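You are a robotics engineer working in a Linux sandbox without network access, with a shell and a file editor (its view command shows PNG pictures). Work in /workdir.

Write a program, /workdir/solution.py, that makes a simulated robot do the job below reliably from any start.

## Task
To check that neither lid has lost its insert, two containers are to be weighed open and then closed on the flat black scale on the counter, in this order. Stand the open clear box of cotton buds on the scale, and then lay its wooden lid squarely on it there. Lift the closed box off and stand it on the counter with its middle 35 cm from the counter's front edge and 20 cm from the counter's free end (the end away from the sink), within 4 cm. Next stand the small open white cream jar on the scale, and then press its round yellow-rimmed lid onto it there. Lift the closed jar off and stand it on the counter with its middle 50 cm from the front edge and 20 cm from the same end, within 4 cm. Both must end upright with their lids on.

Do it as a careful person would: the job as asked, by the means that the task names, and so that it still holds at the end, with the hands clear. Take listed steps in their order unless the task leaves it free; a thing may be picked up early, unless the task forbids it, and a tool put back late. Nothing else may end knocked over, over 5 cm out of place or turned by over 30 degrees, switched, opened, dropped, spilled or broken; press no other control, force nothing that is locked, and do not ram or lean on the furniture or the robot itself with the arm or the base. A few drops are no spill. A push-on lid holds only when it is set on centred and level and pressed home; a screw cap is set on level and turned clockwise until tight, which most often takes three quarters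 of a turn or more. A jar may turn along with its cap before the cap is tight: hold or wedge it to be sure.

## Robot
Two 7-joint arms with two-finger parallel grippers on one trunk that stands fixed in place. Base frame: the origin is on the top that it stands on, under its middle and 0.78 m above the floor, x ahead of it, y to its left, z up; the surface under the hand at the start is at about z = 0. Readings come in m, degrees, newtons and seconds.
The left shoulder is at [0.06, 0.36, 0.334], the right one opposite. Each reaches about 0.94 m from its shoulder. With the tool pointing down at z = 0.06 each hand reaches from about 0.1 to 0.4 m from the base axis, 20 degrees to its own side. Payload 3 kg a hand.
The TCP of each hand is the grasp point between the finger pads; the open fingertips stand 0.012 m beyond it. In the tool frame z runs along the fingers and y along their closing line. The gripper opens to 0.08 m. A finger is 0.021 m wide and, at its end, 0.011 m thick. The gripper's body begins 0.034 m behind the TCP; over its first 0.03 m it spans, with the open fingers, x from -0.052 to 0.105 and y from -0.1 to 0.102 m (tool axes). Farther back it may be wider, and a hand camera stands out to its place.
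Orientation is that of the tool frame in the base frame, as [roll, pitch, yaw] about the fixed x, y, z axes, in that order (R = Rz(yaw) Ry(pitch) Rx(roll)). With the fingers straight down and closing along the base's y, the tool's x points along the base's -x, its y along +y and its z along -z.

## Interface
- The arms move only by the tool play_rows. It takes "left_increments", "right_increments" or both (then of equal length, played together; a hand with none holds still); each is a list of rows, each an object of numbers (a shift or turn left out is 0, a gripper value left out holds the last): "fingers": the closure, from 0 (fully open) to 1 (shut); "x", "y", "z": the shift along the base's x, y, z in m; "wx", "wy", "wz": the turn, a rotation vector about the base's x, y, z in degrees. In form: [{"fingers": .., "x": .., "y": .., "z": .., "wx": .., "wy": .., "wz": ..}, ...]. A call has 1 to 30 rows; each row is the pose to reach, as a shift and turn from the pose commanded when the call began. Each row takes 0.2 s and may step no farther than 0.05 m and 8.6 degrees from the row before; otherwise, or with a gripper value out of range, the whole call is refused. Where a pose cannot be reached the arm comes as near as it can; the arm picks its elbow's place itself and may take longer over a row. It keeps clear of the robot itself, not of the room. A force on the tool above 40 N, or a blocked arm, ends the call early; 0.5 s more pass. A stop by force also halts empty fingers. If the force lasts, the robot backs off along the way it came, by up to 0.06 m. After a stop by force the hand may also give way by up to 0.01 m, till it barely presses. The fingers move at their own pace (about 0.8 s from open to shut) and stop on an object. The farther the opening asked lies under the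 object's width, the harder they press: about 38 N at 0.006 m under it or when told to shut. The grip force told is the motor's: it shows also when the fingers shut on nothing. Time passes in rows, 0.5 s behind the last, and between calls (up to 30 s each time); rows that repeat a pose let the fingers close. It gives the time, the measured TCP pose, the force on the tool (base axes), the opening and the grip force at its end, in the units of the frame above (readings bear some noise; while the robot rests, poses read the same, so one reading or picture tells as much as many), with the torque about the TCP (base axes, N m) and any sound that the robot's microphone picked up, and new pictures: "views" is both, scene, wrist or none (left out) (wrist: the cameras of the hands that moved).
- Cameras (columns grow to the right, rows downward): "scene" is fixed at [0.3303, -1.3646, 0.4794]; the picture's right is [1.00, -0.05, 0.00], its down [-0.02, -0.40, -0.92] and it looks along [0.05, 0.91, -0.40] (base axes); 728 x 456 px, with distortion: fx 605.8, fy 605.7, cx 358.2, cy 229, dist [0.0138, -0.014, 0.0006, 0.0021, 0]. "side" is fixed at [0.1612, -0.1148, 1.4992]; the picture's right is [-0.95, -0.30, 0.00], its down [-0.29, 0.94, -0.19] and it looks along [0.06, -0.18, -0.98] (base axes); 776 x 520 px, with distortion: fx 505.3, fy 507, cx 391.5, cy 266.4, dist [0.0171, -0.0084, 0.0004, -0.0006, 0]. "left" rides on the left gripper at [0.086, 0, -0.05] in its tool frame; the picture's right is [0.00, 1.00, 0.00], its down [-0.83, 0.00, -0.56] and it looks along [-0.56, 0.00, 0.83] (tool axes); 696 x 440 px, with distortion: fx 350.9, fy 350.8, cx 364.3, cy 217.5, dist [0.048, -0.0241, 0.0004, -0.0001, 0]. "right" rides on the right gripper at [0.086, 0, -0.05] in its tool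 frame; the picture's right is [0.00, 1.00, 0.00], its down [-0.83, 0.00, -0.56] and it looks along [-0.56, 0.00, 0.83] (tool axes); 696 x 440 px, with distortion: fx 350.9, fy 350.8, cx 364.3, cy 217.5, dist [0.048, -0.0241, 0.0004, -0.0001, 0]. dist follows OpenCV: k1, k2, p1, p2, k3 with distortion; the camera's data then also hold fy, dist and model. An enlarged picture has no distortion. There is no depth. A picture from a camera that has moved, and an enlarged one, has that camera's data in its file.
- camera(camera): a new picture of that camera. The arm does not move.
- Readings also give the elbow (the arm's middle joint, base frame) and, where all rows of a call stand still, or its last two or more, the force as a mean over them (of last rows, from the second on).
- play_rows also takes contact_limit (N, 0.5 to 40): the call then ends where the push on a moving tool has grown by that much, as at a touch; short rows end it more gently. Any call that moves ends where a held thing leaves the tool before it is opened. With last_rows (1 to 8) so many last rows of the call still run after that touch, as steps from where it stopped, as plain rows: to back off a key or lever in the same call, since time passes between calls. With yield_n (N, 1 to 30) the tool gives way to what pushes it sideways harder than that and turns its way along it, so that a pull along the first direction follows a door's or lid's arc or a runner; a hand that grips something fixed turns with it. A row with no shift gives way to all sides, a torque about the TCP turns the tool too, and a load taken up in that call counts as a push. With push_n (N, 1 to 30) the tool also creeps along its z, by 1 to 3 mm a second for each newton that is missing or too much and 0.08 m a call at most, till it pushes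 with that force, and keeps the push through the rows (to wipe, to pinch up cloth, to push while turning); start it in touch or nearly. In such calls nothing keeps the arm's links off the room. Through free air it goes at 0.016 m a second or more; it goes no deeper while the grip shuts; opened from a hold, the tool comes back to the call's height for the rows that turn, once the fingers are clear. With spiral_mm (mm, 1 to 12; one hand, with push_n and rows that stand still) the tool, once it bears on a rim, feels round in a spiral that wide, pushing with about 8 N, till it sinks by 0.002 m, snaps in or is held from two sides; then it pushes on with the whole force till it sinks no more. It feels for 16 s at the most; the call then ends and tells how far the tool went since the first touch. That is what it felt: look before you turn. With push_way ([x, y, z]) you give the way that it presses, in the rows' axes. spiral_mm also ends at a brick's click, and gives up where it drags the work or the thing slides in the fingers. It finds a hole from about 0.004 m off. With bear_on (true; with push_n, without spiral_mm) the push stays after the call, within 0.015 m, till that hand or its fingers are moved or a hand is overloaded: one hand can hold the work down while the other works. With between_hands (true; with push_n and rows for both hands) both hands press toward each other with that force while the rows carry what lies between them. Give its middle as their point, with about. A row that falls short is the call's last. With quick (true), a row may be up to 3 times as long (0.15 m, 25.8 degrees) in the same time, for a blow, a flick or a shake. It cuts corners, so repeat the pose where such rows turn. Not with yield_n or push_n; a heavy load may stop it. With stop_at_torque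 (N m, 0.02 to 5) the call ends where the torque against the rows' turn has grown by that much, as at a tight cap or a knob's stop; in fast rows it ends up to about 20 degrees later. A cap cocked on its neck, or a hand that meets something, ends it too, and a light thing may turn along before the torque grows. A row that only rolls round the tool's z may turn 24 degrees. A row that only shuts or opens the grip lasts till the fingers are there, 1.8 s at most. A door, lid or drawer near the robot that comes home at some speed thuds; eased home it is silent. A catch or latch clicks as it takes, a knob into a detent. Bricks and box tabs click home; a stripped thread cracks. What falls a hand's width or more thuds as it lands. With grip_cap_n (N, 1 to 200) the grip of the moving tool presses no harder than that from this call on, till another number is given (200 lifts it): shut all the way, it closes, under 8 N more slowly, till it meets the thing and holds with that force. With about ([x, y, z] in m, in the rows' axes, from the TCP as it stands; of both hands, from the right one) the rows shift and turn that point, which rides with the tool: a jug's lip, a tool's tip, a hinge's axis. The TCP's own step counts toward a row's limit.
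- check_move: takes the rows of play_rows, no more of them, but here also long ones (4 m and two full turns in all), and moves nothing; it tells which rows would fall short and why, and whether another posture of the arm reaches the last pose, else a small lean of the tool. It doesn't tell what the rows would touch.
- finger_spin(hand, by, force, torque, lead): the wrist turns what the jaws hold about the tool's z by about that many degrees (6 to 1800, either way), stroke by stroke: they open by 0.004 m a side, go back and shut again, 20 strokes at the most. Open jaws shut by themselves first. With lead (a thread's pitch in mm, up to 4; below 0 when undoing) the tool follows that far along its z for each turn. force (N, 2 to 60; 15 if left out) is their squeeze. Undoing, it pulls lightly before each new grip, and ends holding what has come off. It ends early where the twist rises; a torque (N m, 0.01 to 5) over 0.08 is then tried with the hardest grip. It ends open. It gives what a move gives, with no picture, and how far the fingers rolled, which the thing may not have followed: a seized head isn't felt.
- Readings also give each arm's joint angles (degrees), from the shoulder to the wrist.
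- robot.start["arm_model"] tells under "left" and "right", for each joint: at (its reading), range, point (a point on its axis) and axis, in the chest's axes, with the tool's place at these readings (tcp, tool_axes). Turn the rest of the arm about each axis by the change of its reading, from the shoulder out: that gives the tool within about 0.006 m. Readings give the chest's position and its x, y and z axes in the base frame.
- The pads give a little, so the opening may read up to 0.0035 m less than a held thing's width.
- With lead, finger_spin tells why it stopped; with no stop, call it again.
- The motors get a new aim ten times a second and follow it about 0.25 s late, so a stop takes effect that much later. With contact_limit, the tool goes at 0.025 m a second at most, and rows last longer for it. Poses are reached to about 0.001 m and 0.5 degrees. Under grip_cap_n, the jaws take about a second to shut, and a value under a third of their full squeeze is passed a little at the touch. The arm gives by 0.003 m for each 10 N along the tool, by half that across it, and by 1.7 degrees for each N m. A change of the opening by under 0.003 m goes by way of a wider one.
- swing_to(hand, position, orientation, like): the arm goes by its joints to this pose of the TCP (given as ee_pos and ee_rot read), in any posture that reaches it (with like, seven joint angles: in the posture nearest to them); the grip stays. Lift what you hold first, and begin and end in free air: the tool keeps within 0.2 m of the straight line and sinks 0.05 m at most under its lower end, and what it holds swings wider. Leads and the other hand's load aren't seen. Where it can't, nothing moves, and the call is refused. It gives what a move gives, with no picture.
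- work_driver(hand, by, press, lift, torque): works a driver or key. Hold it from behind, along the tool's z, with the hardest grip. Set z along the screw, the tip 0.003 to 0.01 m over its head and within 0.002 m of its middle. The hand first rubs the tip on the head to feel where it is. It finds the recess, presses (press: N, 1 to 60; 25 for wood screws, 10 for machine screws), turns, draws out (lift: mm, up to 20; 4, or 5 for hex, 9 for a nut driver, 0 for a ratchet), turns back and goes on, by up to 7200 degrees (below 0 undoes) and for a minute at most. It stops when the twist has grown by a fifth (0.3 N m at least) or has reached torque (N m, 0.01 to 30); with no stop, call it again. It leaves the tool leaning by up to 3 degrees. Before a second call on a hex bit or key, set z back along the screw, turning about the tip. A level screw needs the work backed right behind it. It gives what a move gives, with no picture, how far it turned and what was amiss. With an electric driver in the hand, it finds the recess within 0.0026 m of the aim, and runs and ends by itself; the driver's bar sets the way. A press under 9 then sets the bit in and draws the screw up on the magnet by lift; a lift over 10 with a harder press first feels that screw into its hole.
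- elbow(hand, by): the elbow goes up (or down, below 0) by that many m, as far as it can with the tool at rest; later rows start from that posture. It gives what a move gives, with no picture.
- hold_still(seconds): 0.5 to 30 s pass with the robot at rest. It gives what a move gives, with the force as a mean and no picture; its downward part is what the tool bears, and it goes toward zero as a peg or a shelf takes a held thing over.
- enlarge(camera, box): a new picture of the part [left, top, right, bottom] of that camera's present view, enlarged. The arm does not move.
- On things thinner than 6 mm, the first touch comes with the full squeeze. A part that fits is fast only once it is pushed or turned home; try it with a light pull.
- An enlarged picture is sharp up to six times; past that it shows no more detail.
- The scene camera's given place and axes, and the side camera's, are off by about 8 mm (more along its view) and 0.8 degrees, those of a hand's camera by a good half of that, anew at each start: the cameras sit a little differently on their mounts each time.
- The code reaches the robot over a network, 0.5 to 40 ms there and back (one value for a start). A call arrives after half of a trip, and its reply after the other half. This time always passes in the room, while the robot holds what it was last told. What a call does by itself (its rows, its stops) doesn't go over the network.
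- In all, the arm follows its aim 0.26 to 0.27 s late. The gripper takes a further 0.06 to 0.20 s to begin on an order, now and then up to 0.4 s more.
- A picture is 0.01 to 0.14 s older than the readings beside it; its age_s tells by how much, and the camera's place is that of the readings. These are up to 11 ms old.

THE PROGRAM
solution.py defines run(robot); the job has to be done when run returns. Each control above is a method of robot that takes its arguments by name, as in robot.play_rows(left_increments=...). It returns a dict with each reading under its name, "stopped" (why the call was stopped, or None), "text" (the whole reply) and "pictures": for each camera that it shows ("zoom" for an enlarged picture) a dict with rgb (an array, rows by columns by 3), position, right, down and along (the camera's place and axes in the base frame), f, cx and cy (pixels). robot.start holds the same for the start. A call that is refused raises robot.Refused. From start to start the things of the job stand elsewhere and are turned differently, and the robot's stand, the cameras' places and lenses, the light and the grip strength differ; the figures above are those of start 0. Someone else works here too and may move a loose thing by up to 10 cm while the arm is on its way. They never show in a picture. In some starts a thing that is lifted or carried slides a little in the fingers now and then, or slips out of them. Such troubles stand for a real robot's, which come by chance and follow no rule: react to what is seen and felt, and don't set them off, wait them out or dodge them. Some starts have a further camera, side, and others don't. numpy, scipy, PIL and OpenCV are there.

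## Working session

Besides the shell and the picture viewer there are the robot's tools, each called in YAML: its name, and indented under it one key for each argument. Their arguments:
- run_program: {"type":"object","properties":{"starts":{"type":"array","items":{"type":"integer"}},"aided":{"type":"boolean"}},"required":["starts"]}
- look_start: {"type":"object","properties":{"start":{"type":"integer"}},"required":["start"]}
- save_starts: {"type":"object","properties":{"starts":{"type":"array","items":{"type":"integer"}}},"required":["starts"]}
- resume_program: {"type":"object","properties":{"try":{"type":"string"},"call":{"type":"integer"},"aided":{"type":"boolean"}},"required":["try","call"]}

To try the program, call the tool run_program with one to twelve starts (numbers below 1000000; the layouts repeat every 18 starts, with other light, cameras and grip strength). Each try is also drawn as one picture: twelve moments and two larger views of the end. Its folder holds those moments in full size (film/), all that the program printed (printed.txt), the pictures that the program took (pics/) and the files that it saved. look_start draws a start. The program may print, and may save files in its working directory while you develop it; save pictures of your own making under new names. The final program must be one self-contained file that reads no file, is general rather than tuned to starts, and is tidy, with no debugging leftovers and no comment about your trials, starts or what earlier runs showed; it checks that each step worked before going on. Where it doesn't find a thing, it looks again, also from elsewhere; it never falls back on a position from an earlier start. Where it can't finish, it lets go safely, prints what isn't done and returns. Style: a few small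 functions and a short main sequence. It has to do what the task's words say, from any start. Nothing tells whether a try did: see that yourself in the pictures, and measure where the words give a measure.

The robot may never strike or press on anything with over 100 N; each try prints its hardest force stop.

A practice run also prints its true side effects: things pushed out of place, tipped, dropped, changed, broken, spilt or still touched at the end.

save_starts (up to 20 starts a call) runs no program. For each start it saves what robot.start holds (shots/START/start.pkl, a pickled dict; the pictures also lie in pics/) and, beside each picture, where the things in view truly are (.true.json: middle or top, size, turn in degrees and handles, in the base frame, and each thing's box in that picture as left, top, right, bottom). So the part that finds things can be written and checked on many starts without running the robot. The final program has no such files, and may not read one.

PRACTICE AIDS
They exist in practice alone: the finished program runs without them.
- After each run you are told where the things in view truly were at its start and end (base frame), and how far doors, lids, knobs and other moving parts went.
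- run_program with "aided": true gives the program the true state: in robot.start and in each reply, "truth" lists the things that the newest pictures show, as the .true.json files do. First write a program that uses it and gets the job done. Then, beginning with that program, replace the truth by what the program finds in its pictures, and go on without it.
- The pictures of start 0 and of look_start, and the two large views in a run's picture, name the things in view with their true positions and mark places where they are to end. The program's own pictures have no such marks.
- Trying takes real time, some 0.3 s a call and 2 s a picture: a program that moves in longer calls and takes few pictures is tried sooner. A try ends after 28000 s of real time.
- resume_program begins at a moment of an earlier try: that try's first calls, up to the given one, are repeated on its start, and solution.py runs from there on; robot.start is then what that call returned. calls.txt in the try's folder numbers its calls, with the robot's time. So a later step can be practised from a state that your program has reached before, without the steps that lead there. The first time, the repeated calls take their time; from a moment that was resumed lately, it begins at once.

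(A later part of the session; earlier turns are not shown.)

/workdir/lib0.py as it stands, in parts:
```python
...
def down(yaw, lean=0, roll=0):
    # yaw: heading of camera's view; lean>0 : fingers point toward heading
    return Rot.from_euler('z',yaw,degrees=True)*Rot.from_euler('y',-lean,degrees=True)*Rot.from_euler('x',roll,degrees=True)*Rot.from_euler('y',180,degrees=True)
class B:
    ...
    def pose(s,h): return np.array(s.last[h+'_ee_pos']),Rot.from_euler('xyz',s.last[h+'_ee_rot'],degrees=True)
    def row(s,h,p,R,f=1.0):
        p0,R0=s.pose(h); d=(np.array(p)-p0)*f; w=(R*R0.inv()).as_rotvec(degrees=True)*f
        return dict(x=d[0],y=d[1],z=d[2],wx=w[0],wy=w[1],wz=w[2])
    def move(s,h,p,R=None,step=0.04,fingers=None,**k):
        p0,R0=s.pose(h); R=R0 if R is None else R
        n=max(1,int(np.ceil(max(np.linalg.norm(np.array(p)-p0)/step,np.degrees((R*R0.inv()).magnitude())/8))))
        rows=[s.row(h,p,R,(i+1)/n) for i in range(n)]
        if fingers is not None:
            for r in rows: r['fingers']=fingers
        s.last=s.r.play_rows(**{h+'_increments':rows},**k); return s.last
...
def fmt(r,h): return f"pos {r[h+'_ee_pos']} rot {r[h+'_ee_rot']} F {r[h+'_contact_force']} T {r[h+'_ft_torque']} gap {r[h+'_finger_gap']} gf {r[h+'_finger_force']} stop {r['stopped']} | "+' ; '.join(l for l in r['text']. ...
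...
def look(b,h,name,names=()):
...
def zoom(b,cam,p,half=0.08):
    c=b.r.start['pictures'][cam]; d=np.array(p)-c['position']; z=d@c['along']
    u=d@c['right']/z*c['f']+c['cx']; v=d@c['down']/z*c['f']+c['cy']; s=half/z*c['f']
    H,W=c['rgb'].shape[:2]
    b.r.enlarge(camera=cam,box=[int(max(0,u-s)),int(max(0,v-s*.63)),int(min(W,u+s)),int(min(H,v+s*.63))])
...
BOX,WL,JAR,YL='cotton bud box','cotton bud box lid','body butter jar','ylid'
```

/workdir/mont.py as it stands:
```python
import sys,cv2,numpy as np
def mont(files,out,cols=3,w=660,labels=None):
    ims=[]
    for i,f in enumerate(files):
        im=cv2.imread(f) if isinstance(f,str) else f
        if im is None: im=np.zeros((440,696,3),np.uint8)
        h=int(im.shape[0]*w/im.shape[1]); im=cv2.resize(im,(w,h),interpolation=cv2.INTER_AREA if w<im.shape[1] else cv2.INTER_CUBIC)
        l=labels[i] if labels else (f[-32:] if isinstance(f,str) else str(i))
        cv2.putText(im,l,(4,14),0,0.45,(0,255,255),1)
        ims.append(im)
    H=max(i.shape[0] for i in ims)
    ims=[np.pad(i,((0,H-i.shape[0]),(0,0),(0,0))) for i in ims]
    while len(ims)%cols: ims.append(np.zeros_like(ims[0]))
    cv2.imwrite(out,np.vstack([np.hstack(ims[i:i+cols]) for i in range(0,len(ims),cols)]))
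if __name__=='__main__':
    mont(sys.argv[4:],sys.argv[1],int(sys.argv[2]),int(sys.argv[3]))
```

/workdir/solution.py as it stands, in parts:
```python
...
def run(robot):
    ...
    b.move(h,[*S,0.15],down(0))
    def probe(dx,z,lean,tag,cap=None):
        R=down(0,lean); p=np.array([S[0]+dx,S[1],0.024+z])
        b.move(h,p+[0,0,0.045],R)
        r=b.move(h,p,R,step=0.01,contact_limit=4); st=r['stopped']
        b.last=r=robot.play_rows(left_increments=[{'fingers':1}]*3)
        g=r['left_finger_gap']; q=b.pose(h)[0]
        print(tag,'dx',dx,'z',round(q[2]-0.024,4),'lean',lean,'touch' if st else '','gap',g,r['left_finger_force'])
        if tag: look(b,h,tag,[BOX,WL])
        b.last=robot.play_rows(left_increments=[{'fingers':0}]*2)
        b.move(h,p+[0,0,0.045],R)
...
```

resume_program:
  try: "runs/005_start5"
  call: 71
  aided: true

```text
start 5: the program crashed; ended at 167 s after 69 calls; force stops 0; side effects: none; picture: runs/006_start5/film.png
truly, at the start (base frame, m): cotton bud box middle [0.475, 0.16, 0.02], turned 0.0 degrees; bathroom scale pan top [0.27, -0.022, 0.024], turned 0.0 degrees; cotton bud box lid middle [0.537, 0.054, 0.006], turned -177.0 degrees; bathroom counter top [0.32, 0.335, 0.0], turned 0.0 degrees; body butter jar middle [0.265, 0.18, 0.025], turned -133.0 degrees; lid middle [0.61, 0.26, 0.202], turned -90.0 degrees; conditioner bottle flip lid middle [0.61, -0.21, 0.2], turned to -0.0 degrees (shut 0.0, open 150.0); mouthwash bottle middle [0.61, 0.26, 0.107], turned -90.0 degrees; conditioner bottle middle [0.61, -0.21, 0.097], turned -90.0 degrees; toothpaste tube middle [0.63, 0.4, 0.083], turned -90.0 degrees; tumbler middle [0.5, 0.35, 0.046], turned -90.0 degrees; lid middle [0.51, -0.11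, 0.005], turned 0.0 degrees; cotton bud middle [0.475, 0.186, 0.006], turned 0.0 degrees; soap pump middle [0.414, 0.47, 0.165], slid to -0.0 (shut 0.0, open 0.016); cotton bud middle [0.473, 0.18, 0.006], turned 0.0 degrees; cotton bud middle [0.477, 0.174, 0.006], turned 0.0 degrees
truly, at the end (base frame, m): cotton bud box middle [0.295, -0.022, 0.044], turned 0.0 degrees; bathroom scale pan top [0.27, -0.022, 0.024], turned 0.0 degrees; cotton bud box lid middle [0.294, -0.022, 0.066], turned 179.0 degrees; bathroom counter top [0.32, 0.335, 0.0], turned 0.0 degrees; body butter jar middle [0.265, 0.18, 0.025], turned -133.0 degrees; cotton bud middle [0.295, 0.003, 0.03], turned 0.0 degrees; cotton bud middle [0.293, -0.003, 0.03], turned 1.0 degrees; cotton bud middle [0.297, -0.009, 0.03], turned 1.0 degrees; cotton bud middle [0.295, -0.014, 0.03], turned 1.0 degrees; cotton bud middle [0.294, -0.02, 0.03], turned 1.0 degrees; cotton bud middle [0.297, -0.026, 0.03], turned 0.0 degrees; cotton bud middle [0.296, -0.031, 0.03], turned 0.0 degrees; cotton bud middle [0.294, -0.037, 0.03], turned 1.0 degrees; cotton bud middle [0.297, -0.043, 0.03], turned 1.0 degrees; cotton bud middle [0.296, -0.049, 0.03], turned 1.0 degrees; bathroom scale middle [0.27, -0.04, 0.012], turned 0.0 degrees
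truly, parts that move: conditioner bottle flip lid turns from 0 (shut) to 150 (open) degrees: -0 at the start, -0 to -0 on the way, -0 at the end; soap pump slides from 0 (shut) to 16 (open) mm: -0 at the start, -0 to -0 on the way, -0 at the end; tilting mirror glass turns from 0 (shut) to 40 (open) degrees: 0 at the start, 0 to 0 on the way, 0 at the end
 dx 0 z 0.052 lean 0 touch gap 0.0711 28.1
 dx 0 z 0.0333 lean 0  gap 0.0712 27.8
 dx 0 z 0.0299 lean 0  gap 0.0712 27.7
 dx 0 z 0.0269 lean 0  gap 0.071 28.0
 dx 0 z 0.0257 lean 0  gap 0.071 28.1
 dx 0 z 0.0224 lean 0  gap 0.0712 27.8
 dx 0 z 0.0203 lean 0  gap 0.071 28.0
 dx 0 z 0.0206 lean 0 touch gap 0.071 27.9
 dx 0 z 0.029 lean -20  gap 0.0711 27.6
 dx 0 z 0.0253 lean -20 touch gap 0.071 27.5
 dx 0.03 z 0.0255 lean -30 touch gap 0.0712 27.7
 dx 0.035 z 0.021 lean -40  gap 0.0707 28.4
a dx 0.033 z 0.0213 lean -50  gap 0.0707 27.7
    a cotton bud box [0.295, -0.022, 0.044] [0.09, 0.07, 0.04] 0.0 0 [0.024, 0.064]
    a cotton bud box lid [0.294, -0.022, 0.066] [0.092, 0.072, 0.011] 179.0 0 [0.06, 0.071]
Traceback (most recent call last):
  File "solution.py", line 70, in run
    zoom(b,'scene',[0.36,0.1,0.21],0.06)
    ~~~~^^^^^^^^^^^^^^^^^^^^^^^^^^^^^^^^
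  File "solution.py", line 42, in zoom
    c=b.r.start['pictures'][cam]; d=np.array(p)-c['position']; z=d@c['along']
      ~~~~~~~~~~~~~~~~~~~~~^^^^^
KeyError: 'scene'
```

```bash
cd /workdir; sed -n 58,72p runs/005_start5/calls.txt | tr '\n' ';'; cat lib0.py > solution.py; cat >> solution.py <<'E'
def run(robot):
    b=B(robot); h='left'
    b.r.start['pictures']=robot.camera(camera='scene')['pictures']
    b.last=robot.play_rows(left_increments=[{'fingers':0}]*2)
    b.move(h,[0.295,-0.023,0.15],down(0)); t=look(b,h,'s',[BOX,WL]); S=np.array(t[BOX]['centre'][:2])
    for lean in (-40,-50,-55,-60,-70):
        R=down(-90,lean); b.move(h,[0.3,-0.1,0.13],R); b.move(h,[0.2,-0.1,0.075],R)
        R=down(0,lean); b.move(h,[0.2,-0.1,0.13],R)
        break
    for lean in (-40,-50,-55,-60,-70):
        R=down(0,lean); b.move(h,[0.33,-0.05,0.14],R); b.move(h,[0.35,-0.02,0.14],R)
    for lean in (-40,-50,-55,-60,-70):
        R=down(-90,lean); b.move(h,[0.3,-0.08,0.15],R); b.move(h,[0.3,-0.08,0.08],R)
        break
    def probe(dx,z,lean,lift=False):
        R=down(0,lean); p=np.array([S[0]+dx,S[1],0.024+z])
        b.move(h,p+[0,0,0.07],R); b.move(h,p+[0.004,0,0.035],R)
        r=b.move(h,p,R,step=0.008,contact_limit=4); st=r['stopped']
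        if st: b.move(h,b.pose(h)[0]+[0,0,0.001])
        else: b.move(h,p,R)
        b.last=r=robot.play_rows(left_increments=[{'fingers':1}]*3)
        g=r['left_finger_gap']; q=b.pose(h)[0]
        print('dx',round(q[0]-S[0],4),'z',round(q[2]-0.024,4),'lean',lean,'touch' if st else '','gap',g,r['left_finger_force'])
        if lift and g<0.0703:
            b.move(h,q+[0,0,0.02],R,step=0.01); look(b,h,'up%d'%-lean,[BOX,WL]); zoom(b,'scene',[0.33,-0.02,0.07],0.11)
            print(fmt(robot.hold_still(seconds=10),h)); look(b,h,'up%db'%-lean,[BOX,WL])
            b.move(h,q-[0,0,0.004],R,step=0.004,contact_limit=2)
        b.last=robot.play_rows(left_increments=[{'fingers':0}]*2)
        b.move(h,p+[0.005,0,0.07],R)
        if lift: S[:]=look(b,h,'x',[BOX,WL])[BOX]['centre'][:2]
    b.move(h,[0.3,-0.06,0.16],down(0,-40))
    probe(0.042,0.012,-40,True)
    probe(0.037,0.012,-50,True)
    probe(0.035,0.012,-55,True)
    probe(0.034,0.012,-60,True)
    probe(0.036,0.018,-55)
    probe(0.040,0.018,-55)
    probe(0.040,0.018,-50)
    probe(0.044,0.018,-50)
E
python3 - <<'E'
s=open('/workdir/solution.py').read()
a=s.index("    for lean in (-40,-50,-55,-60,-70):"); b=s.index("    def probe")
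open('/workdir/solution.py','w').write(s[:a]+s[b:])
E
```

```text
58 61.2 s play_rows;59 62.0 s play_rows;60 64.1 s play_rows;61 64.1 s camera;62 64.2 s enlarge;63 65.3 s play_rows;64 66.5 s play_rows;65 66.5 s camera;66 66.6 s enlarge;67 67.5 s play_rows;68 68.3 s play_rows;69 69.0 s play_rows;70 71.4 s play_rows;71 73.0 s play_rows;72 73.1 s camera;
```

resume_program:
  try: "runs/005_start5"
  call: 66
  aided: true

```text
start 5: the program ran to its end; ended at 176 s after 83 calls; force stops 0; side effects: none; picture: runs/007_start5/film.png
truly, at the start (base frame, m): cotton bud box middle [0.475, 0.16, 0.02], turned 0.0 degrees; bathroom scale pan top [0.27, -0.022, 0.024], turned 0.0 degrees; cotton bud box lid middle [0.537, 0.054, 0.006], turned -177.0 degrees; bathroom counter top [0.32, 0.335, 0.0], turned 0.0 degrees; body butter jar middle [0.265, 0.18, 0.025], turned -133.0 degrees; lid middle [0.61, 0.26, 0.202], turned -90.0 degrees; conditioner bottle flip lid middle [0.61, -0.21, 0.2], turned to -0.0 degrees (shut 0.0, open 150.0); mouthwash bottle middle [0.61, 0.26, 0.107], turned -90.0 degrees; conditioner bottle middle [0.61, -0.21, 0.097], turned -90.0 degrees; toothpaste tube middle [0.63, 0.4, 0.083], turned -90.0 degrees; tumbler middle [0.5, 0.35, 0.046], turned -90.0 degrees; lid middle [0.51, -0.11, 0.005], turned 0.0 degrees; cotton bud middle [0.475, 0.186, 0.006], turned 0.0 degrees; soap pump middle [0.414, 0.47, 0.165], slid to -0.0 (shut 0.0, open 0.016); cotton bud middle [0.473, 0.18, 0.006], turned 0.0 degrees; cotton bud middle [0.477, 0.174, 0.006], turned 0.0 degrees
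truly, at the end (base frame, m): cotton bud box middle [0.295, -0.021, 0.044], turned 1.0 degrees; bathroom scale pan top [0.27, -0.022, 0.024], turned 0.0 degrees; cotton bud box lid middle [0.294, -0.022, 0.066], turned -180.0 degrees; bathroom counter top [0.32, 0.335, 0.0], turned 0.0 degrees; body butter jar middle [0.265, 0.18, 0.025], turned -133.0 degrees; cotton bud middle [0.297, -0.025, 0.03], turned 1.0 degrees; cotton bud middle [0.296, -0.008, 0.03], turned 1.0 degrees; cotton bud middle [0.295, -0.013, 0.03], turned 1.0 degrees; cotton bud middle [0.295, -0.031, 0.03], turned 0.0 degrees; cotton bud middle [0.293, -0.019, 0.03], turned 2.0 degrees; cotton bud middle [0.297, -0.042, 0.03], turned 1.0 degrees; cotton bud middle [0.293, -0.036, 0.03], turned 1.0 degrees; cotton bud middle [0.293, -0.002, 0.03], turned 1.0 degrees; cotton bud middle [0.295, 0.004, 0.03], turned 1.0 degrees; cotton bud middle [0.295, -0.048, 0.03], turned 1.0 degrees; bathroom scale middle [0.27, -0.04, 0.012], turned 0.0 degrees
truly, parts that move: conditioner bottle flip lid turns from 0 (shut) to 150 (open) degrees: -0 at the start, -0 to -0 on the way, -0 at the end; soap pump slides from 0 (shut) to 16 (open) mm: -0 at the start, -0 to -0 on the way, -0 at the end; tilting mirror glass turns from 0 (shut) to 40 (open) degrees: 0 at the start, 0 to 0 on the way, 0 at the end
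0.022, 0.064] [0.09, 0.07, 0.04] 1.0 0 [0.043, 0.084]
    up40 cotton bud box lid [0.295, -0.022, 0.085] [0.092, 0.072, 0.011] -180.0 0 [0.079, 0.091]
pos [0.3398, -0.0214, 0.0603] rot [179.9, -40.1, 179.7] F [-1.1, 0.1, -1.1] T [0.01, -0.07, 0.04] gap 0.0697 gf 27.5 stop None | 
    up40b cotton bud box [0.296, -0.022, 0.064] [0.09, 0.07, 0.04] 1.0 0 [0.043, 0.084]
    up40b cotton bud box lid [0.295, -0.022, 0.085] [0.092, 0.072, 0.011] -180.0 0 [0.079, 0.091]
    x cotton bud box [0.296, -0.021, 0.044] [0.09, 0.07, 0.04] 1.0 0 [0.024, 0.064]
    x cotton bud box lid [0.295, -0.022, 0.066] [0.092, 0.072, 0.011] -179.0 0 [0.06, 0.071]
dx 0.0366 z 0.0172 lean -50 touch gap 0.0695 28.0
    up50 cotton bud box [0.298, -0.022, 0.063] [0.09, 0.07, 0.04] 0.0 0 [0.043, 0.084]
    up50 cotton bud box lid [0.297, -0.023, 0.085] [0.092, 0.072, 0.011] 179.0 0 [0.079, 0.091]
pos [0.3343, -0.0227, 0.0602] rot [179.9, -49.9, 179.7] F [0.0, 0.0, -0.5] T [0.01, -0.05, 0.03] gap 0.0695 gf 27.6 stop None | 
    up50b cotton bud box [0.298, -0.023, 0.063] [0.09, 0.07, 0.04] 0.0 0 [0.043, 0.083]
    up50b cotton bud box lid [0.296, -0.023, 0.085] [0.092, 0.072, 0.011] 179.0 0 [0.079, 0.09]
    x cotton bud box [0.295, -0.023, 0.044] [0.09, 0.07, 0.04] 0.0 0 [0.024, 0.064]
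    x cotton bud box lid [0.294, -0.023, 0.066] [0.092, 0.072, 0.011] 180.0 0 [0.06, 0.071]
dx 0.0365 z 0.0187 lean -55 touch gap 0.0695 28.1
    up55 cotton bud box [0.295, -0.021, 0.064] [0.09, 0.07, 0.04] 1.0 1 [0.043, 0.084]
    up55 cotton bud box lid [0.294, -0.021, 0.085] [0.092, 0.072, 0.011] -179.0 1 [0.079, 0.091]
pos [0.3323, -0.0207, 0.0625] rot [179.7, -55.0, -179.7] F [0.2, 0.7, -0.7] T [0.06, -0.05, -0.03] gap 0.0695 gf 28.3 stop None | 
    up55b cotton bud box [0.295, -0.021, 0.064] [0.09, 0.07, 0.04] 1.0 1 [0.043, 0.084]
    up55b cotton bud box lid [0.294, -0.021, 0.085] [0.092, 0.072, 0.011] -179.0 1 [0.079, 0.091]
    x cotton bud box [0.295, -0.022, 0.044] [0.09, 0.07, 0.04] 1.0 0 [0.024, 0.064]
    x cotton bud box lid [0.294, -0.022, 0.066] [0.092, 0.072, 0.011] -179.0 0 [0.06, 0.071]
dx 0.0345 z 0.0235 lean -60 touch gap 0.0707 27.9
    x cotton bud box [0.295, -0.021, 0.044] [0.09, 0.07, 0.04] 1.0 0 [0.024, 0.064]
    x cotton bud box lid [0.294, -0.022, 0.066] [0.092, 0.072, 0.011] -179.0 0 [0.06, 0.071]
dx 0.0365 z 0.0179 lean -55  gap 0.0698 27.6
dx 0.0396 z 0.0184 lean -55  gap 0.0693 27.9
dx 0.0405 z 0.0171 lean -50  gap 0.0696 28.0
dx 0.0439 z 0.018 lean -50  gap 0.0696 27.5
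```

```bash
cd /workdir; head -5 runs/007_start5/printed.txt; python3 mont.py v/a.png 4 490 $(ls runs/007_start5/pics/*.png | tail -n +3| head -40 | awk 'NR>0' | grep -E "zoom|left" | tail -13 | head -8)
```

```text
    s cotton bud box [0.296, -0.023, 0.044] [0.09, 0.07, 0.04] 0.0 0 [0.024, 0.064]
    s cotton bud box lid [0.295, -0.024, 0.066] [0.092, 0.072, 0.011] 179.0 0 [0.06, 0.071]
dx 0.0431 z 0.0167 lean -40 touch gap 0.0697 28.8
    up40 cotton bud box [0.296, -0.022, 0.064] [0.09, 0.07, 0.04] 1.0 0 [0.043, 0.084]
    up40 cotton bud box lid [0.295, -0.022, 0.085] [0.092, 0.072, 0.011] -180.0 0 [0.079, 0.091]
```

View /workdir/v/a.png

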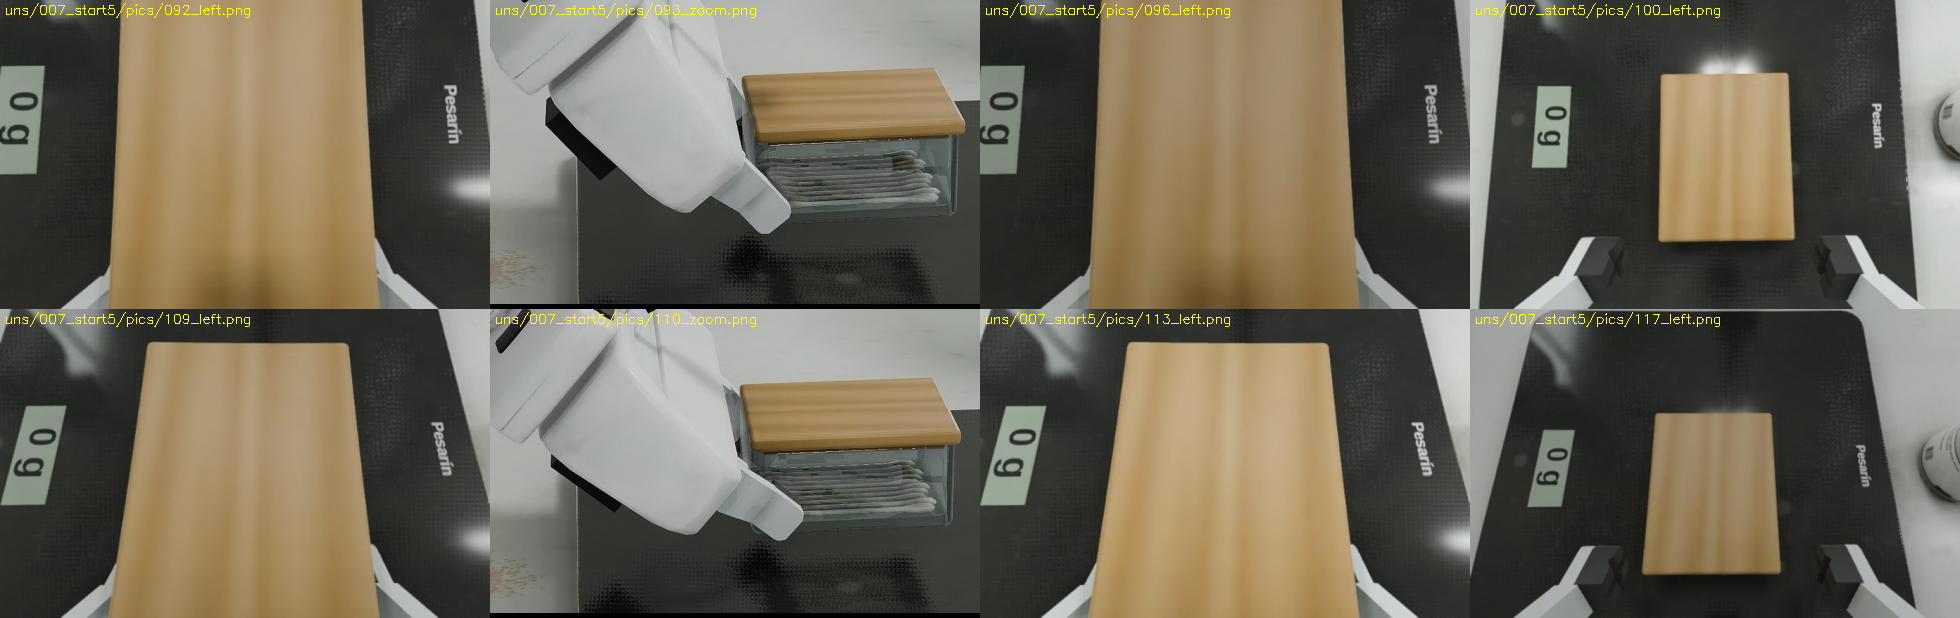

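```bash
cd /workdir; cat lib0.py > solution.py; cat >> solution.py <<'E'
def both(b,targets,**k):
    n=1
    for h,(p,R) in targets.items():
        p0,R0=b.pose(h); n=max(n,int(np.ceil(max(np.linalg.norm(np.array(p)-p0)/0.045,np.degrees((R*R0.inv()).magnitude())/8))))
    b.last=b.r.play_rows(**{h+'_increments':[b.row(h,p,R,(i+1)/n) for i in range(n)] for h,(p,R) in targets.items()},**k); return b.last
def run(robot):
    b=B(robot); T={}
    def keep(r,h,name):
        for t in r['truth']:
            n=t['name']
            if n=='lid' and t['size'][0]>0.05: n='ylid'
            T[n]=t
        pickle.dump(dict(pic=r['pictures'][h],hand=h,pos=r[h+'_ee_pos'],rot=r[h+'_ee_rot'],gap=r[h+'_finger_gap'],truth=dict(T)),open(name+'.pkl','wb'))
    SG={'left':1,'right':-1}; home={h:([0.40,0.42*s,0.48],down(0,-34)) for h,s in SG.items()}
    both(b,{h:([b.pose(h)[0][0]-0.04,b.pose(h)[0][1],0.42],down(0)) for h in SG})
    r=both(b,home,views='wrist')
    for h in SG: keep(r,h,'home_'+h)
    ys=T['bathroom scale pan']['top'][1]-0.018
    Y=ys+np.array([-0.24,-0.12,0,0.12,0.24,0.36,0.48])
    for h,s in SG.items():
        mine=[y for y in Y if y*s>=-0.1]
        if len(mine)<3: continue
        for k,(x,lean) in enumerate(((0.36,-45),(0.42,-15))):
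            for i,y in enumerate(mine if k==0 else mine[::-1]):
                r=b.move(h,[x,y,0.48],down(0,lean),step=0.045,views='wrist'); keep(r,h,f'sv_{h}_{k}_{i}')
                print(h,k,round(y,2),r['stopped'],r[h+'_ee_pos'])
        b.move(h,*home[h],step=0.045)
    h='right' if ys<-0.3 else 'left'; s=SG[h]
    hub=np.array([0.35,ys,0.2]); b.move(h,[0.38,ys,0.4],down(0)); b.move(h,hub,down(0))
    for n,z in ((YL,0.075),(WL,0.075),(BOX,0.085)):
        c=T[n]['centre']; yaw=(T[n]['yaw']+90)%180-90 if n==BOX else 0
        if abs(yaw)>35 and c[0]>0.47: yaw=np.sign(yaw)*35
        if n==YL: yaw=-35
        b.move(h,[0.42,c[1]*0.7+ys*0.3,0.11],down(yaw))
        r=b.move(h,[c[0]+0.003,c[1]-0.002,z],down(yaw),views='wrist'); keep(r,h,'hover_'+n.replace(' ','_'))
        b.move(h,[0.42,c[1]*0.7+ys*0.3,0.11],down(yaw))
    if ys>-0.3:
        j=T[JAR]['centre']; az=np.degrees(np.arctan2(j[1]-0.36,j[0]-0.06))
        b.move(h,[0.3,ys+0.08,0.12],down(-50,-20))
        for lean,dy in [(l,d) for l in (-15,-25,-35,-45) for d in (15,0,30,-30)]:
            R=down(az+dy,lean); P=([0.22,j[1]-0.02,0.1],[j[0],j[1],0.092])
            if 'short' not in robot.check_move(left_increments=[b.row(h,p,R) for p in P])['text']:
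                b.move(h,P[0],R); r=b.move(h,P[1],R,views='wrist'); keep(r,h,'hover_jar'); print('jar',lean,dy); break
E
```

```text
(no output)
```

run_program:
  starts: [18,19,20,21,24,25,26,27,31,32,34,35]
  aided: true

```text
start 18: the program crashed; ended at 32 s after 19 calls; force stops 0; side effects: none; picture: runs/008_start18/film.png
truly, at the start (base frame, m): cotton bud box middle [0.472, -0.376, 0.02], turned -174.0 degrees; bathroom scale pan top [0.27, -0.572, 0.024], turned 0.0 degrees; cotton bud box lid middle [0.625, -0.608, 0.006], turned -57.0 degrees; bathroom counter top [0.32, -0.215, 0.0], turned 0.0 degrees; body butter jar middle [0.138, -0.136, 0.025], turned 95.0 degrees; tilting mirror glass middle [0.6, 0.03, 0.19], turned to 0.0 degrees (shut 0.0, open 40.0); soap pump middle [0.414, -0.08, 0.165], slid to -0.0 (shut 0.0, open 0.016); lid middle [0.61, -0.29, 0.202], turned -90.0 degrees; soap pump collar middle [0.43, -0.08, 0.076], turned 0.0 degrees; toothpaste tube middle [0.63, -0.15, 0.083], turned -90.0 degrees; stand mirror middle [0.6, 0.03, 0.097], turned 0.0 degrees; bathroom scale middle [0.27, -0.59, 0.012], turned 0.0 degrees; soap dispenser middle [0.43, -0.08, 0.068], turned 0.0 degrees; mouthwash bottle middle [0.61, -0.29, 0.107], turned -90.0 degrees; conditioner bottle flip lid middle [0.61, -0.76, 0.2], turned to -0.0 degrees (shut 0.0, open 150.0); cotton bud middle [0.474, -0.402, 0.006], turned -175.0 degrees
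truly, at the end (base frame, m): cotton bud box middle [0.472, -0.376, 0.02], turned -174.0 degrees; bathroom scale pan top [0.27, -0.572, 0.024], turned 0.0 degrees; cotton bud box lid middle [0.625, -0.608, 0.006], turned -57.0 degrees; bathroom counter top [0.32, -0.215, 0.0], turned 0.0 degrees; body butter jar middle [0.138, -0.136, 0.025], turned 95.0 degrees; bathroom scale middle [0.27, -0.59, 0.012], turned 0.0 degrees; lid middle [0.51, -0.66, 0.005], turned 0.0 degrees; cotton bud middle [0.474, -0.402, 0.006], turned -175.0 degrees; cotton bud middle [0.476, -0.396, 0.006], turned -175.0 degrees; conditioner bottle flip lid middle [0.61, -0.76, 0.2], turned to -0.0 degrees (shut 0.0, open 150.0); cotton bud middle [0.472, -0.391, 0.006], turned -174.0 degrees; cotton bud middle [0.473, -0.385, 0.006], turned -174.0 degrees; cotton bud middle [0.474, -0.379, 0.006], turned -174.0 degrees; cotton bud middle [0.47, -0.373, 0.006], turned -175.0 degrees; cotton bud middle [0.471, -0.367, 0.006], turned -175.0 degrees; cotton bud middle [0.472, -0.361, 0.006], turned -174.0 degrees
truly, parts that move: tilting mirror glass turns from 0 (shut) to 40 (open) degrees: 0 at the start, 0 to 0 on the way, 0 at the end; soap pump slides from 0 (shut) to 16 (open) mm: -0 at the start, -0 to -0 on the way, -0 at the end; conditioner bottle flip lid turns from 0 (shut) to 150 (open) degrees: -0 at the start, -0 to -0 on the way, -0 at the end; toothbrush button slides from 0 (shut) to 2 (open) mm: -0 at the start, -0 to -0 on the way, -0 at the end
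right 0 -0.83 None [0.3592, -0.833, 0.478]
right 0 -0.71 None [0.3611, -0.7086, 0.4828]
right 0 -0.59 None [0.3623, -0.5909, 0.4771]
right 0 -0.47 None [0.3605, -0.4698, 0.4797]
right 0 -0.35 None [0.3592, -0.3504, 0.4785]
right 0 -0.23 None [0.3584, -0.2279, 0.4818]
right 0 -0.11 None [0.3598, -0.1096, 0.4834]
right 1 -0.11 None [0.422, -0.1105, 0.4779]
right 1 -0.23 None [0.4194, -0.2289, 0.4775]
right 1 -0.35 None [0.4196, -0.3477, 0.4814]
right 1 -0.47 None [0.4214, -0.4732, 0.4804]
right 1 -0.59 None [0.4168, -0.5913, 0.4784]
right 1 -0.71 None [0.418, -0.7105, 0.4814]
right 1 -0.83 None [0.4232, -0.8301, 0.4805]
Traceback (most recent call last):
  File "solution.py", line 80, in run
    c=T[n]['centre']; yaw=(T[n]['yaw']+90)%180-90 if n==BOX else 0
      ~^^^
KeyError: 'ylid'

start 19: the program crashed; ended at 35 s after 22 calls; force stops 0; side effects: none; picture: runs/008_start19/film.png
truly, at the start (base frame, m): cotton bud box middle [0.426, 0.226, 0.02], turned -157.0 degrees; bathroom scale pan top [0.27, 0.028, 0.024], turned 0.0 degrees; cotton bud box lid middle [0.5, 0.092, 0.006], turned -108.0 degrees; bathroom counter top [0.32, 0.385, 0.0], turned 0.0 degrees; body butter jar middle [0.017, 0.18, 0.025], turned -167.0 degrees; lid middle [0.61, 0.31, 0.202], turned -90.0 degrees; mouthwash bottle middle [0.61, 0.31, 0.107], turned -90.0 degrees; conditioner bottle flip lid middle [0.61, -0.16, 0.2], turned to -0.0 degrees (shut 0.0, open 150.0); toothpaste tube middle [0.63, 0.45, 0.083], turned -90.0 degrees; conditioner bottle middle [0.61, -0.16, 0.097], turned -90.0 degrees; tumbler middle [0.5, 0.4, 0.046], turned -90.0 degrees; cotton bud middle [0.429, 0.224, 0.006], turned -157.0 degrees; cotton bud middle [0.422, 0.24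, 0.006], turned -157.0 degrees; cotton bud middle [0.436, 0.208, 0.006], turned -157.0 degrees; cotton bud middle [0.423, 0.234, 0.006], turned -157.0 degrees; cotton bud middle [0.429, 0.218, 0.006], turned -156.0 degrees
truly, at the end (base frame, m): cotton bud box middle [0.426, 0.226, 0.02], turned -157.0 degrees; bathroom scale pan top [0.27, 0.028, 0.024], turned 0.0 degrees; cotton bud box lid middle [0.5, 0.092, 0.006], turned -108.0 degrees; bathroom counter top [0.32, 0.385, 0.0], turned 0.0 degrees; body butter jar middle [0.017, 0.18, 0.025], turned -167.0 degrees; bathroom scale middle [0.27, 0.01, 0.012], turned 0.0 degrees; lid middle [0.51, -0.06, 0.005], turned 0.0 degrees; cotton bud middle [0.436, 0.202, 0.006], turned -157.0 degrees; cotton bud middle [0.436, 0.208, 0.006], turned -157.0 degrees; cotton bud middle [0.43, 0.212, 0.006], turned -157.0 degrees; cotton bud middle [0.429, 0.218, 0.006], turned -156.0 degrees; cotton bud middle [0.429, 0.224, 0.006], turned -157.0 degrees; cotton bud middle [0.423, 0.228, 0.006], turned -157.0 degrees; cotton bud middle [0.423, 0.234, 0.006], turned -157.0 degrees; cotton bud middle [0.422, 0.24, 0.006], turned -157.0 degrees; conditioner bottle flip lid middle [0.61, -0.16, 0.2], turned to -0.0 degrees (shut 0.0, open 150.0)
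truly, parts that move: conditioner bottle flip lid turns from 0 (shut) to 150 (open) degrees: -0 at the start, -0 to -0 on the way, -0 at the end; soap pump slides from 0 (shut) to 16 (open) mm: -0 at the start, -0 to -0 on the way, -0 at the end; tilting mirror glass turns from 0 (shut) to 40 (open) degrees: 0 at the start, 0 to 0 on the way, 0 at the end
left 0 0.01 None [0.3604, 0.0107, 0.4807]
left 0 0.13 None [0.3608, 0.131, 0.4804]
left 0 0.25 None [0.3596, 0.2496, 0.4804]
left 0 0.37 None [0.3593, 0.3688, 0.4806]
left 0 0.49 None [0.3608, 0.49, 0.48]
left 1 0.49 None [0.4201, 0.4905, 0.4792]
left 1 0.37 None [0.4207, 0.3684, 0.4793]
left 1 0.25 None [0.4189, 0.2518, 0.4801]
left 1 0.13 None [0.4199, 0.1287, 0.4802]
left 1 0.01 None [0.4205, 0.0105, 0.4795]
right 0 -0.23 None [0.359, -0.2307, 0.4801]
right 0 -0.11 None [0.3608, -0.1089, 0.4795]
right 0 0.01 None [0.3597, 0.0095, 0.481]
right 1 0.01 None [0.42, 0.0091, 0.4802]
right 1 -0.11 None [0.4204, -0.1115, 0.4806]
right 1 -0.23 None [0.4209, -0.2284, 0.4788]
Traceback (most recent call last):
  File "solution.py", line 80, in run
    c=T[n]['centre']; yaw=(T[n]['yaw']+90)%180-90 if n==BOX else 0
      ~^^^
KeyError: 'ylid'

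start 20: the program crashed; ended at 39 s after 24 calls; force stops 0; side effects: none; picture: runs/008_start20/film.png
truly, at the start (base frame, m): cotton bud box middle [0.475, 0.11, 0.02], turned 0.0 degrees; bathroom scale pan top [0.27, -0.072, 0.024], turned 0.0 degrees; cotton bud box lid middle [0.643, -0.014, 0.006], turned -104.0 degrees; bathroom counter top [0.32, 0.285, 0.0], turned 0.0 degrees; body butter jar middle [0.173, 0.153, 0.025], turned 118.0 degrees; lid middle [0.61, 0.21, 0.202], turned -90.0 degrees; conditioner bottle flip lid middle [0.61, -0.26, 0.2], turned to -0.0 degrees (shut 0.0, open 150.0); mouthwash bottle middle [0.61, 0.21, 0.107], turned -90.0 degrees; conditioner bottle middle [0.61, -0.26, 0.097], turned -90.0 degrees; cotton bud middle [0.475, 0.136, 0.006], turned 0.0 degrees; cotton bud middle [0.477, 0.124, 0.006], turned 0.0 degrees; cotton bud middle [0.473, 0.13, 0.006], turned 0.0 degrees; cotton bud middle [0.475, 0.119, 0.006], turned 0.0 degrees; cotton bud middle [0.477, 0.107, 0.006], turned 0.0 degrees; cotton bud middle [0.473, 0.113, 0.006], turned 0.0 degrees; cotton bud middle [0.475, 0.101, 0.006], turned 0.0 degrees
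truly, at the end (base frame, m): cotton bud box middle [0.475, 0.11, 0.02], turned 0.0 degrees; bathroom scale pan top [0.27, -0.072, 0.024], turned 0.0 degrees; cotton bud box lid middle [0.643, -0.014, 0.006], turned -104.0 degrees; bathroom counter top [0.32, 0.285, 0.0], turned 0.0 degrees; body butter jar middle [0.173, 0.153, 0.025], turned 118.0 degrees; bathroom scale middle [0.27, -0.09, 0.012], turned 0.0 degrees; lid middle [0.51, -0.16, 0.005], turned 0.0 degrees; cotton bud middle [0.475, 0.084, 0.006], turned 0.0 degrees; cotton bud middle [0.477, 0.09, 0.006], turned 0.0 degrees; cotton bud middle [0.473, 0.096, 0.006], turned 0.0 degrees; cotton bud middle [0.475, 0.101, 0.006], turned 0.0 degrees; cotton bud middle [0.477, 0.107, 0.006], turned 0.0 degrees; cotton bud middle [0.473, 0.113, 0.006], turned 0.0 degrees; conditioner bottle flip lid middle [0.61, -0.26, 0.2], turned to -0.0 degrees (shut 0.0, open 150.0); cotton bud middle [0.475, 0.119, 0.006], turned 0.0 degrees; cotton bud middle [0.477, 0.124, 0.006], turned 0.0 degrees
truly, parts that move: conditioner bottle flip lid turns from 0 (shut) to 150 (open) degrees: -0 at the start, -0 to -0 on the way, -0 at the end; soap pump slides from 0 (shut) to 16 (open) mm: -0 at the start, -0 to -0 on the way, -0 at the end; tilting mirror glass turns from 0 (shut) to 40 (open) degrees: 0 at the start, 0 to 0 on the way, 0 at the end
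left 0 -0.09 None [0.3581, -0.0918, 0.4802]
left 0 0.03 None [0.3612, 0.0313, 0.4796]
left 0 0.15 None [0.3608, 0.1495, 0.4792]
left 0 0.27 None [0.3612, 0.2709, 0.4802]
left 0 0.39 None [0.3586, 0.3896, 0.4792]
left 1 0.39 None [0.4199, 0.3888, 0.4807]
left 1 0.27 None [0.4198, 0.2702, 0.479]
left 1 0.15 None [0.4188, 0.1498, 0.4803]
left 1 0.03 None [0.4205, 0.0306, 0.4808]
left 1 -0.09 None [0.4202, -0.0889, 0.4807]
right 0 -0.33 None [0.3603, -0.3312, 0.4809]
right 0 -0.21 None [0.3585, -0.2091, 0.4796]
right 0 -0.09 None [0.3608, -0.0896, 0.4792]
right 0 0.03 None [0.3601, 0.03, 0.4801]
right 1 0.03 None [0.4203, 0.0299, 0.4805]
right 1 -0.09 None [0.4213, -0.0904, 0.4787]
right 1 -0.21 None [0.4191, -0.2084, 0.4812]
right 1 -0.33 None [0.4208, -0.3297, 0.4801]
Traceback (most recent call last):
  File "solution.py", line 80, in run
    c=T[n]['centre']; yaw=(T[n]['yaw']+90)%180-90 if n==BOX else 0
      ~^^^
KeyError: 'ylid'

start 21: the program crashed; ended at 31 s after 19 calls; force stops 0; side effects: none; picture: runs/008_start21/film.png
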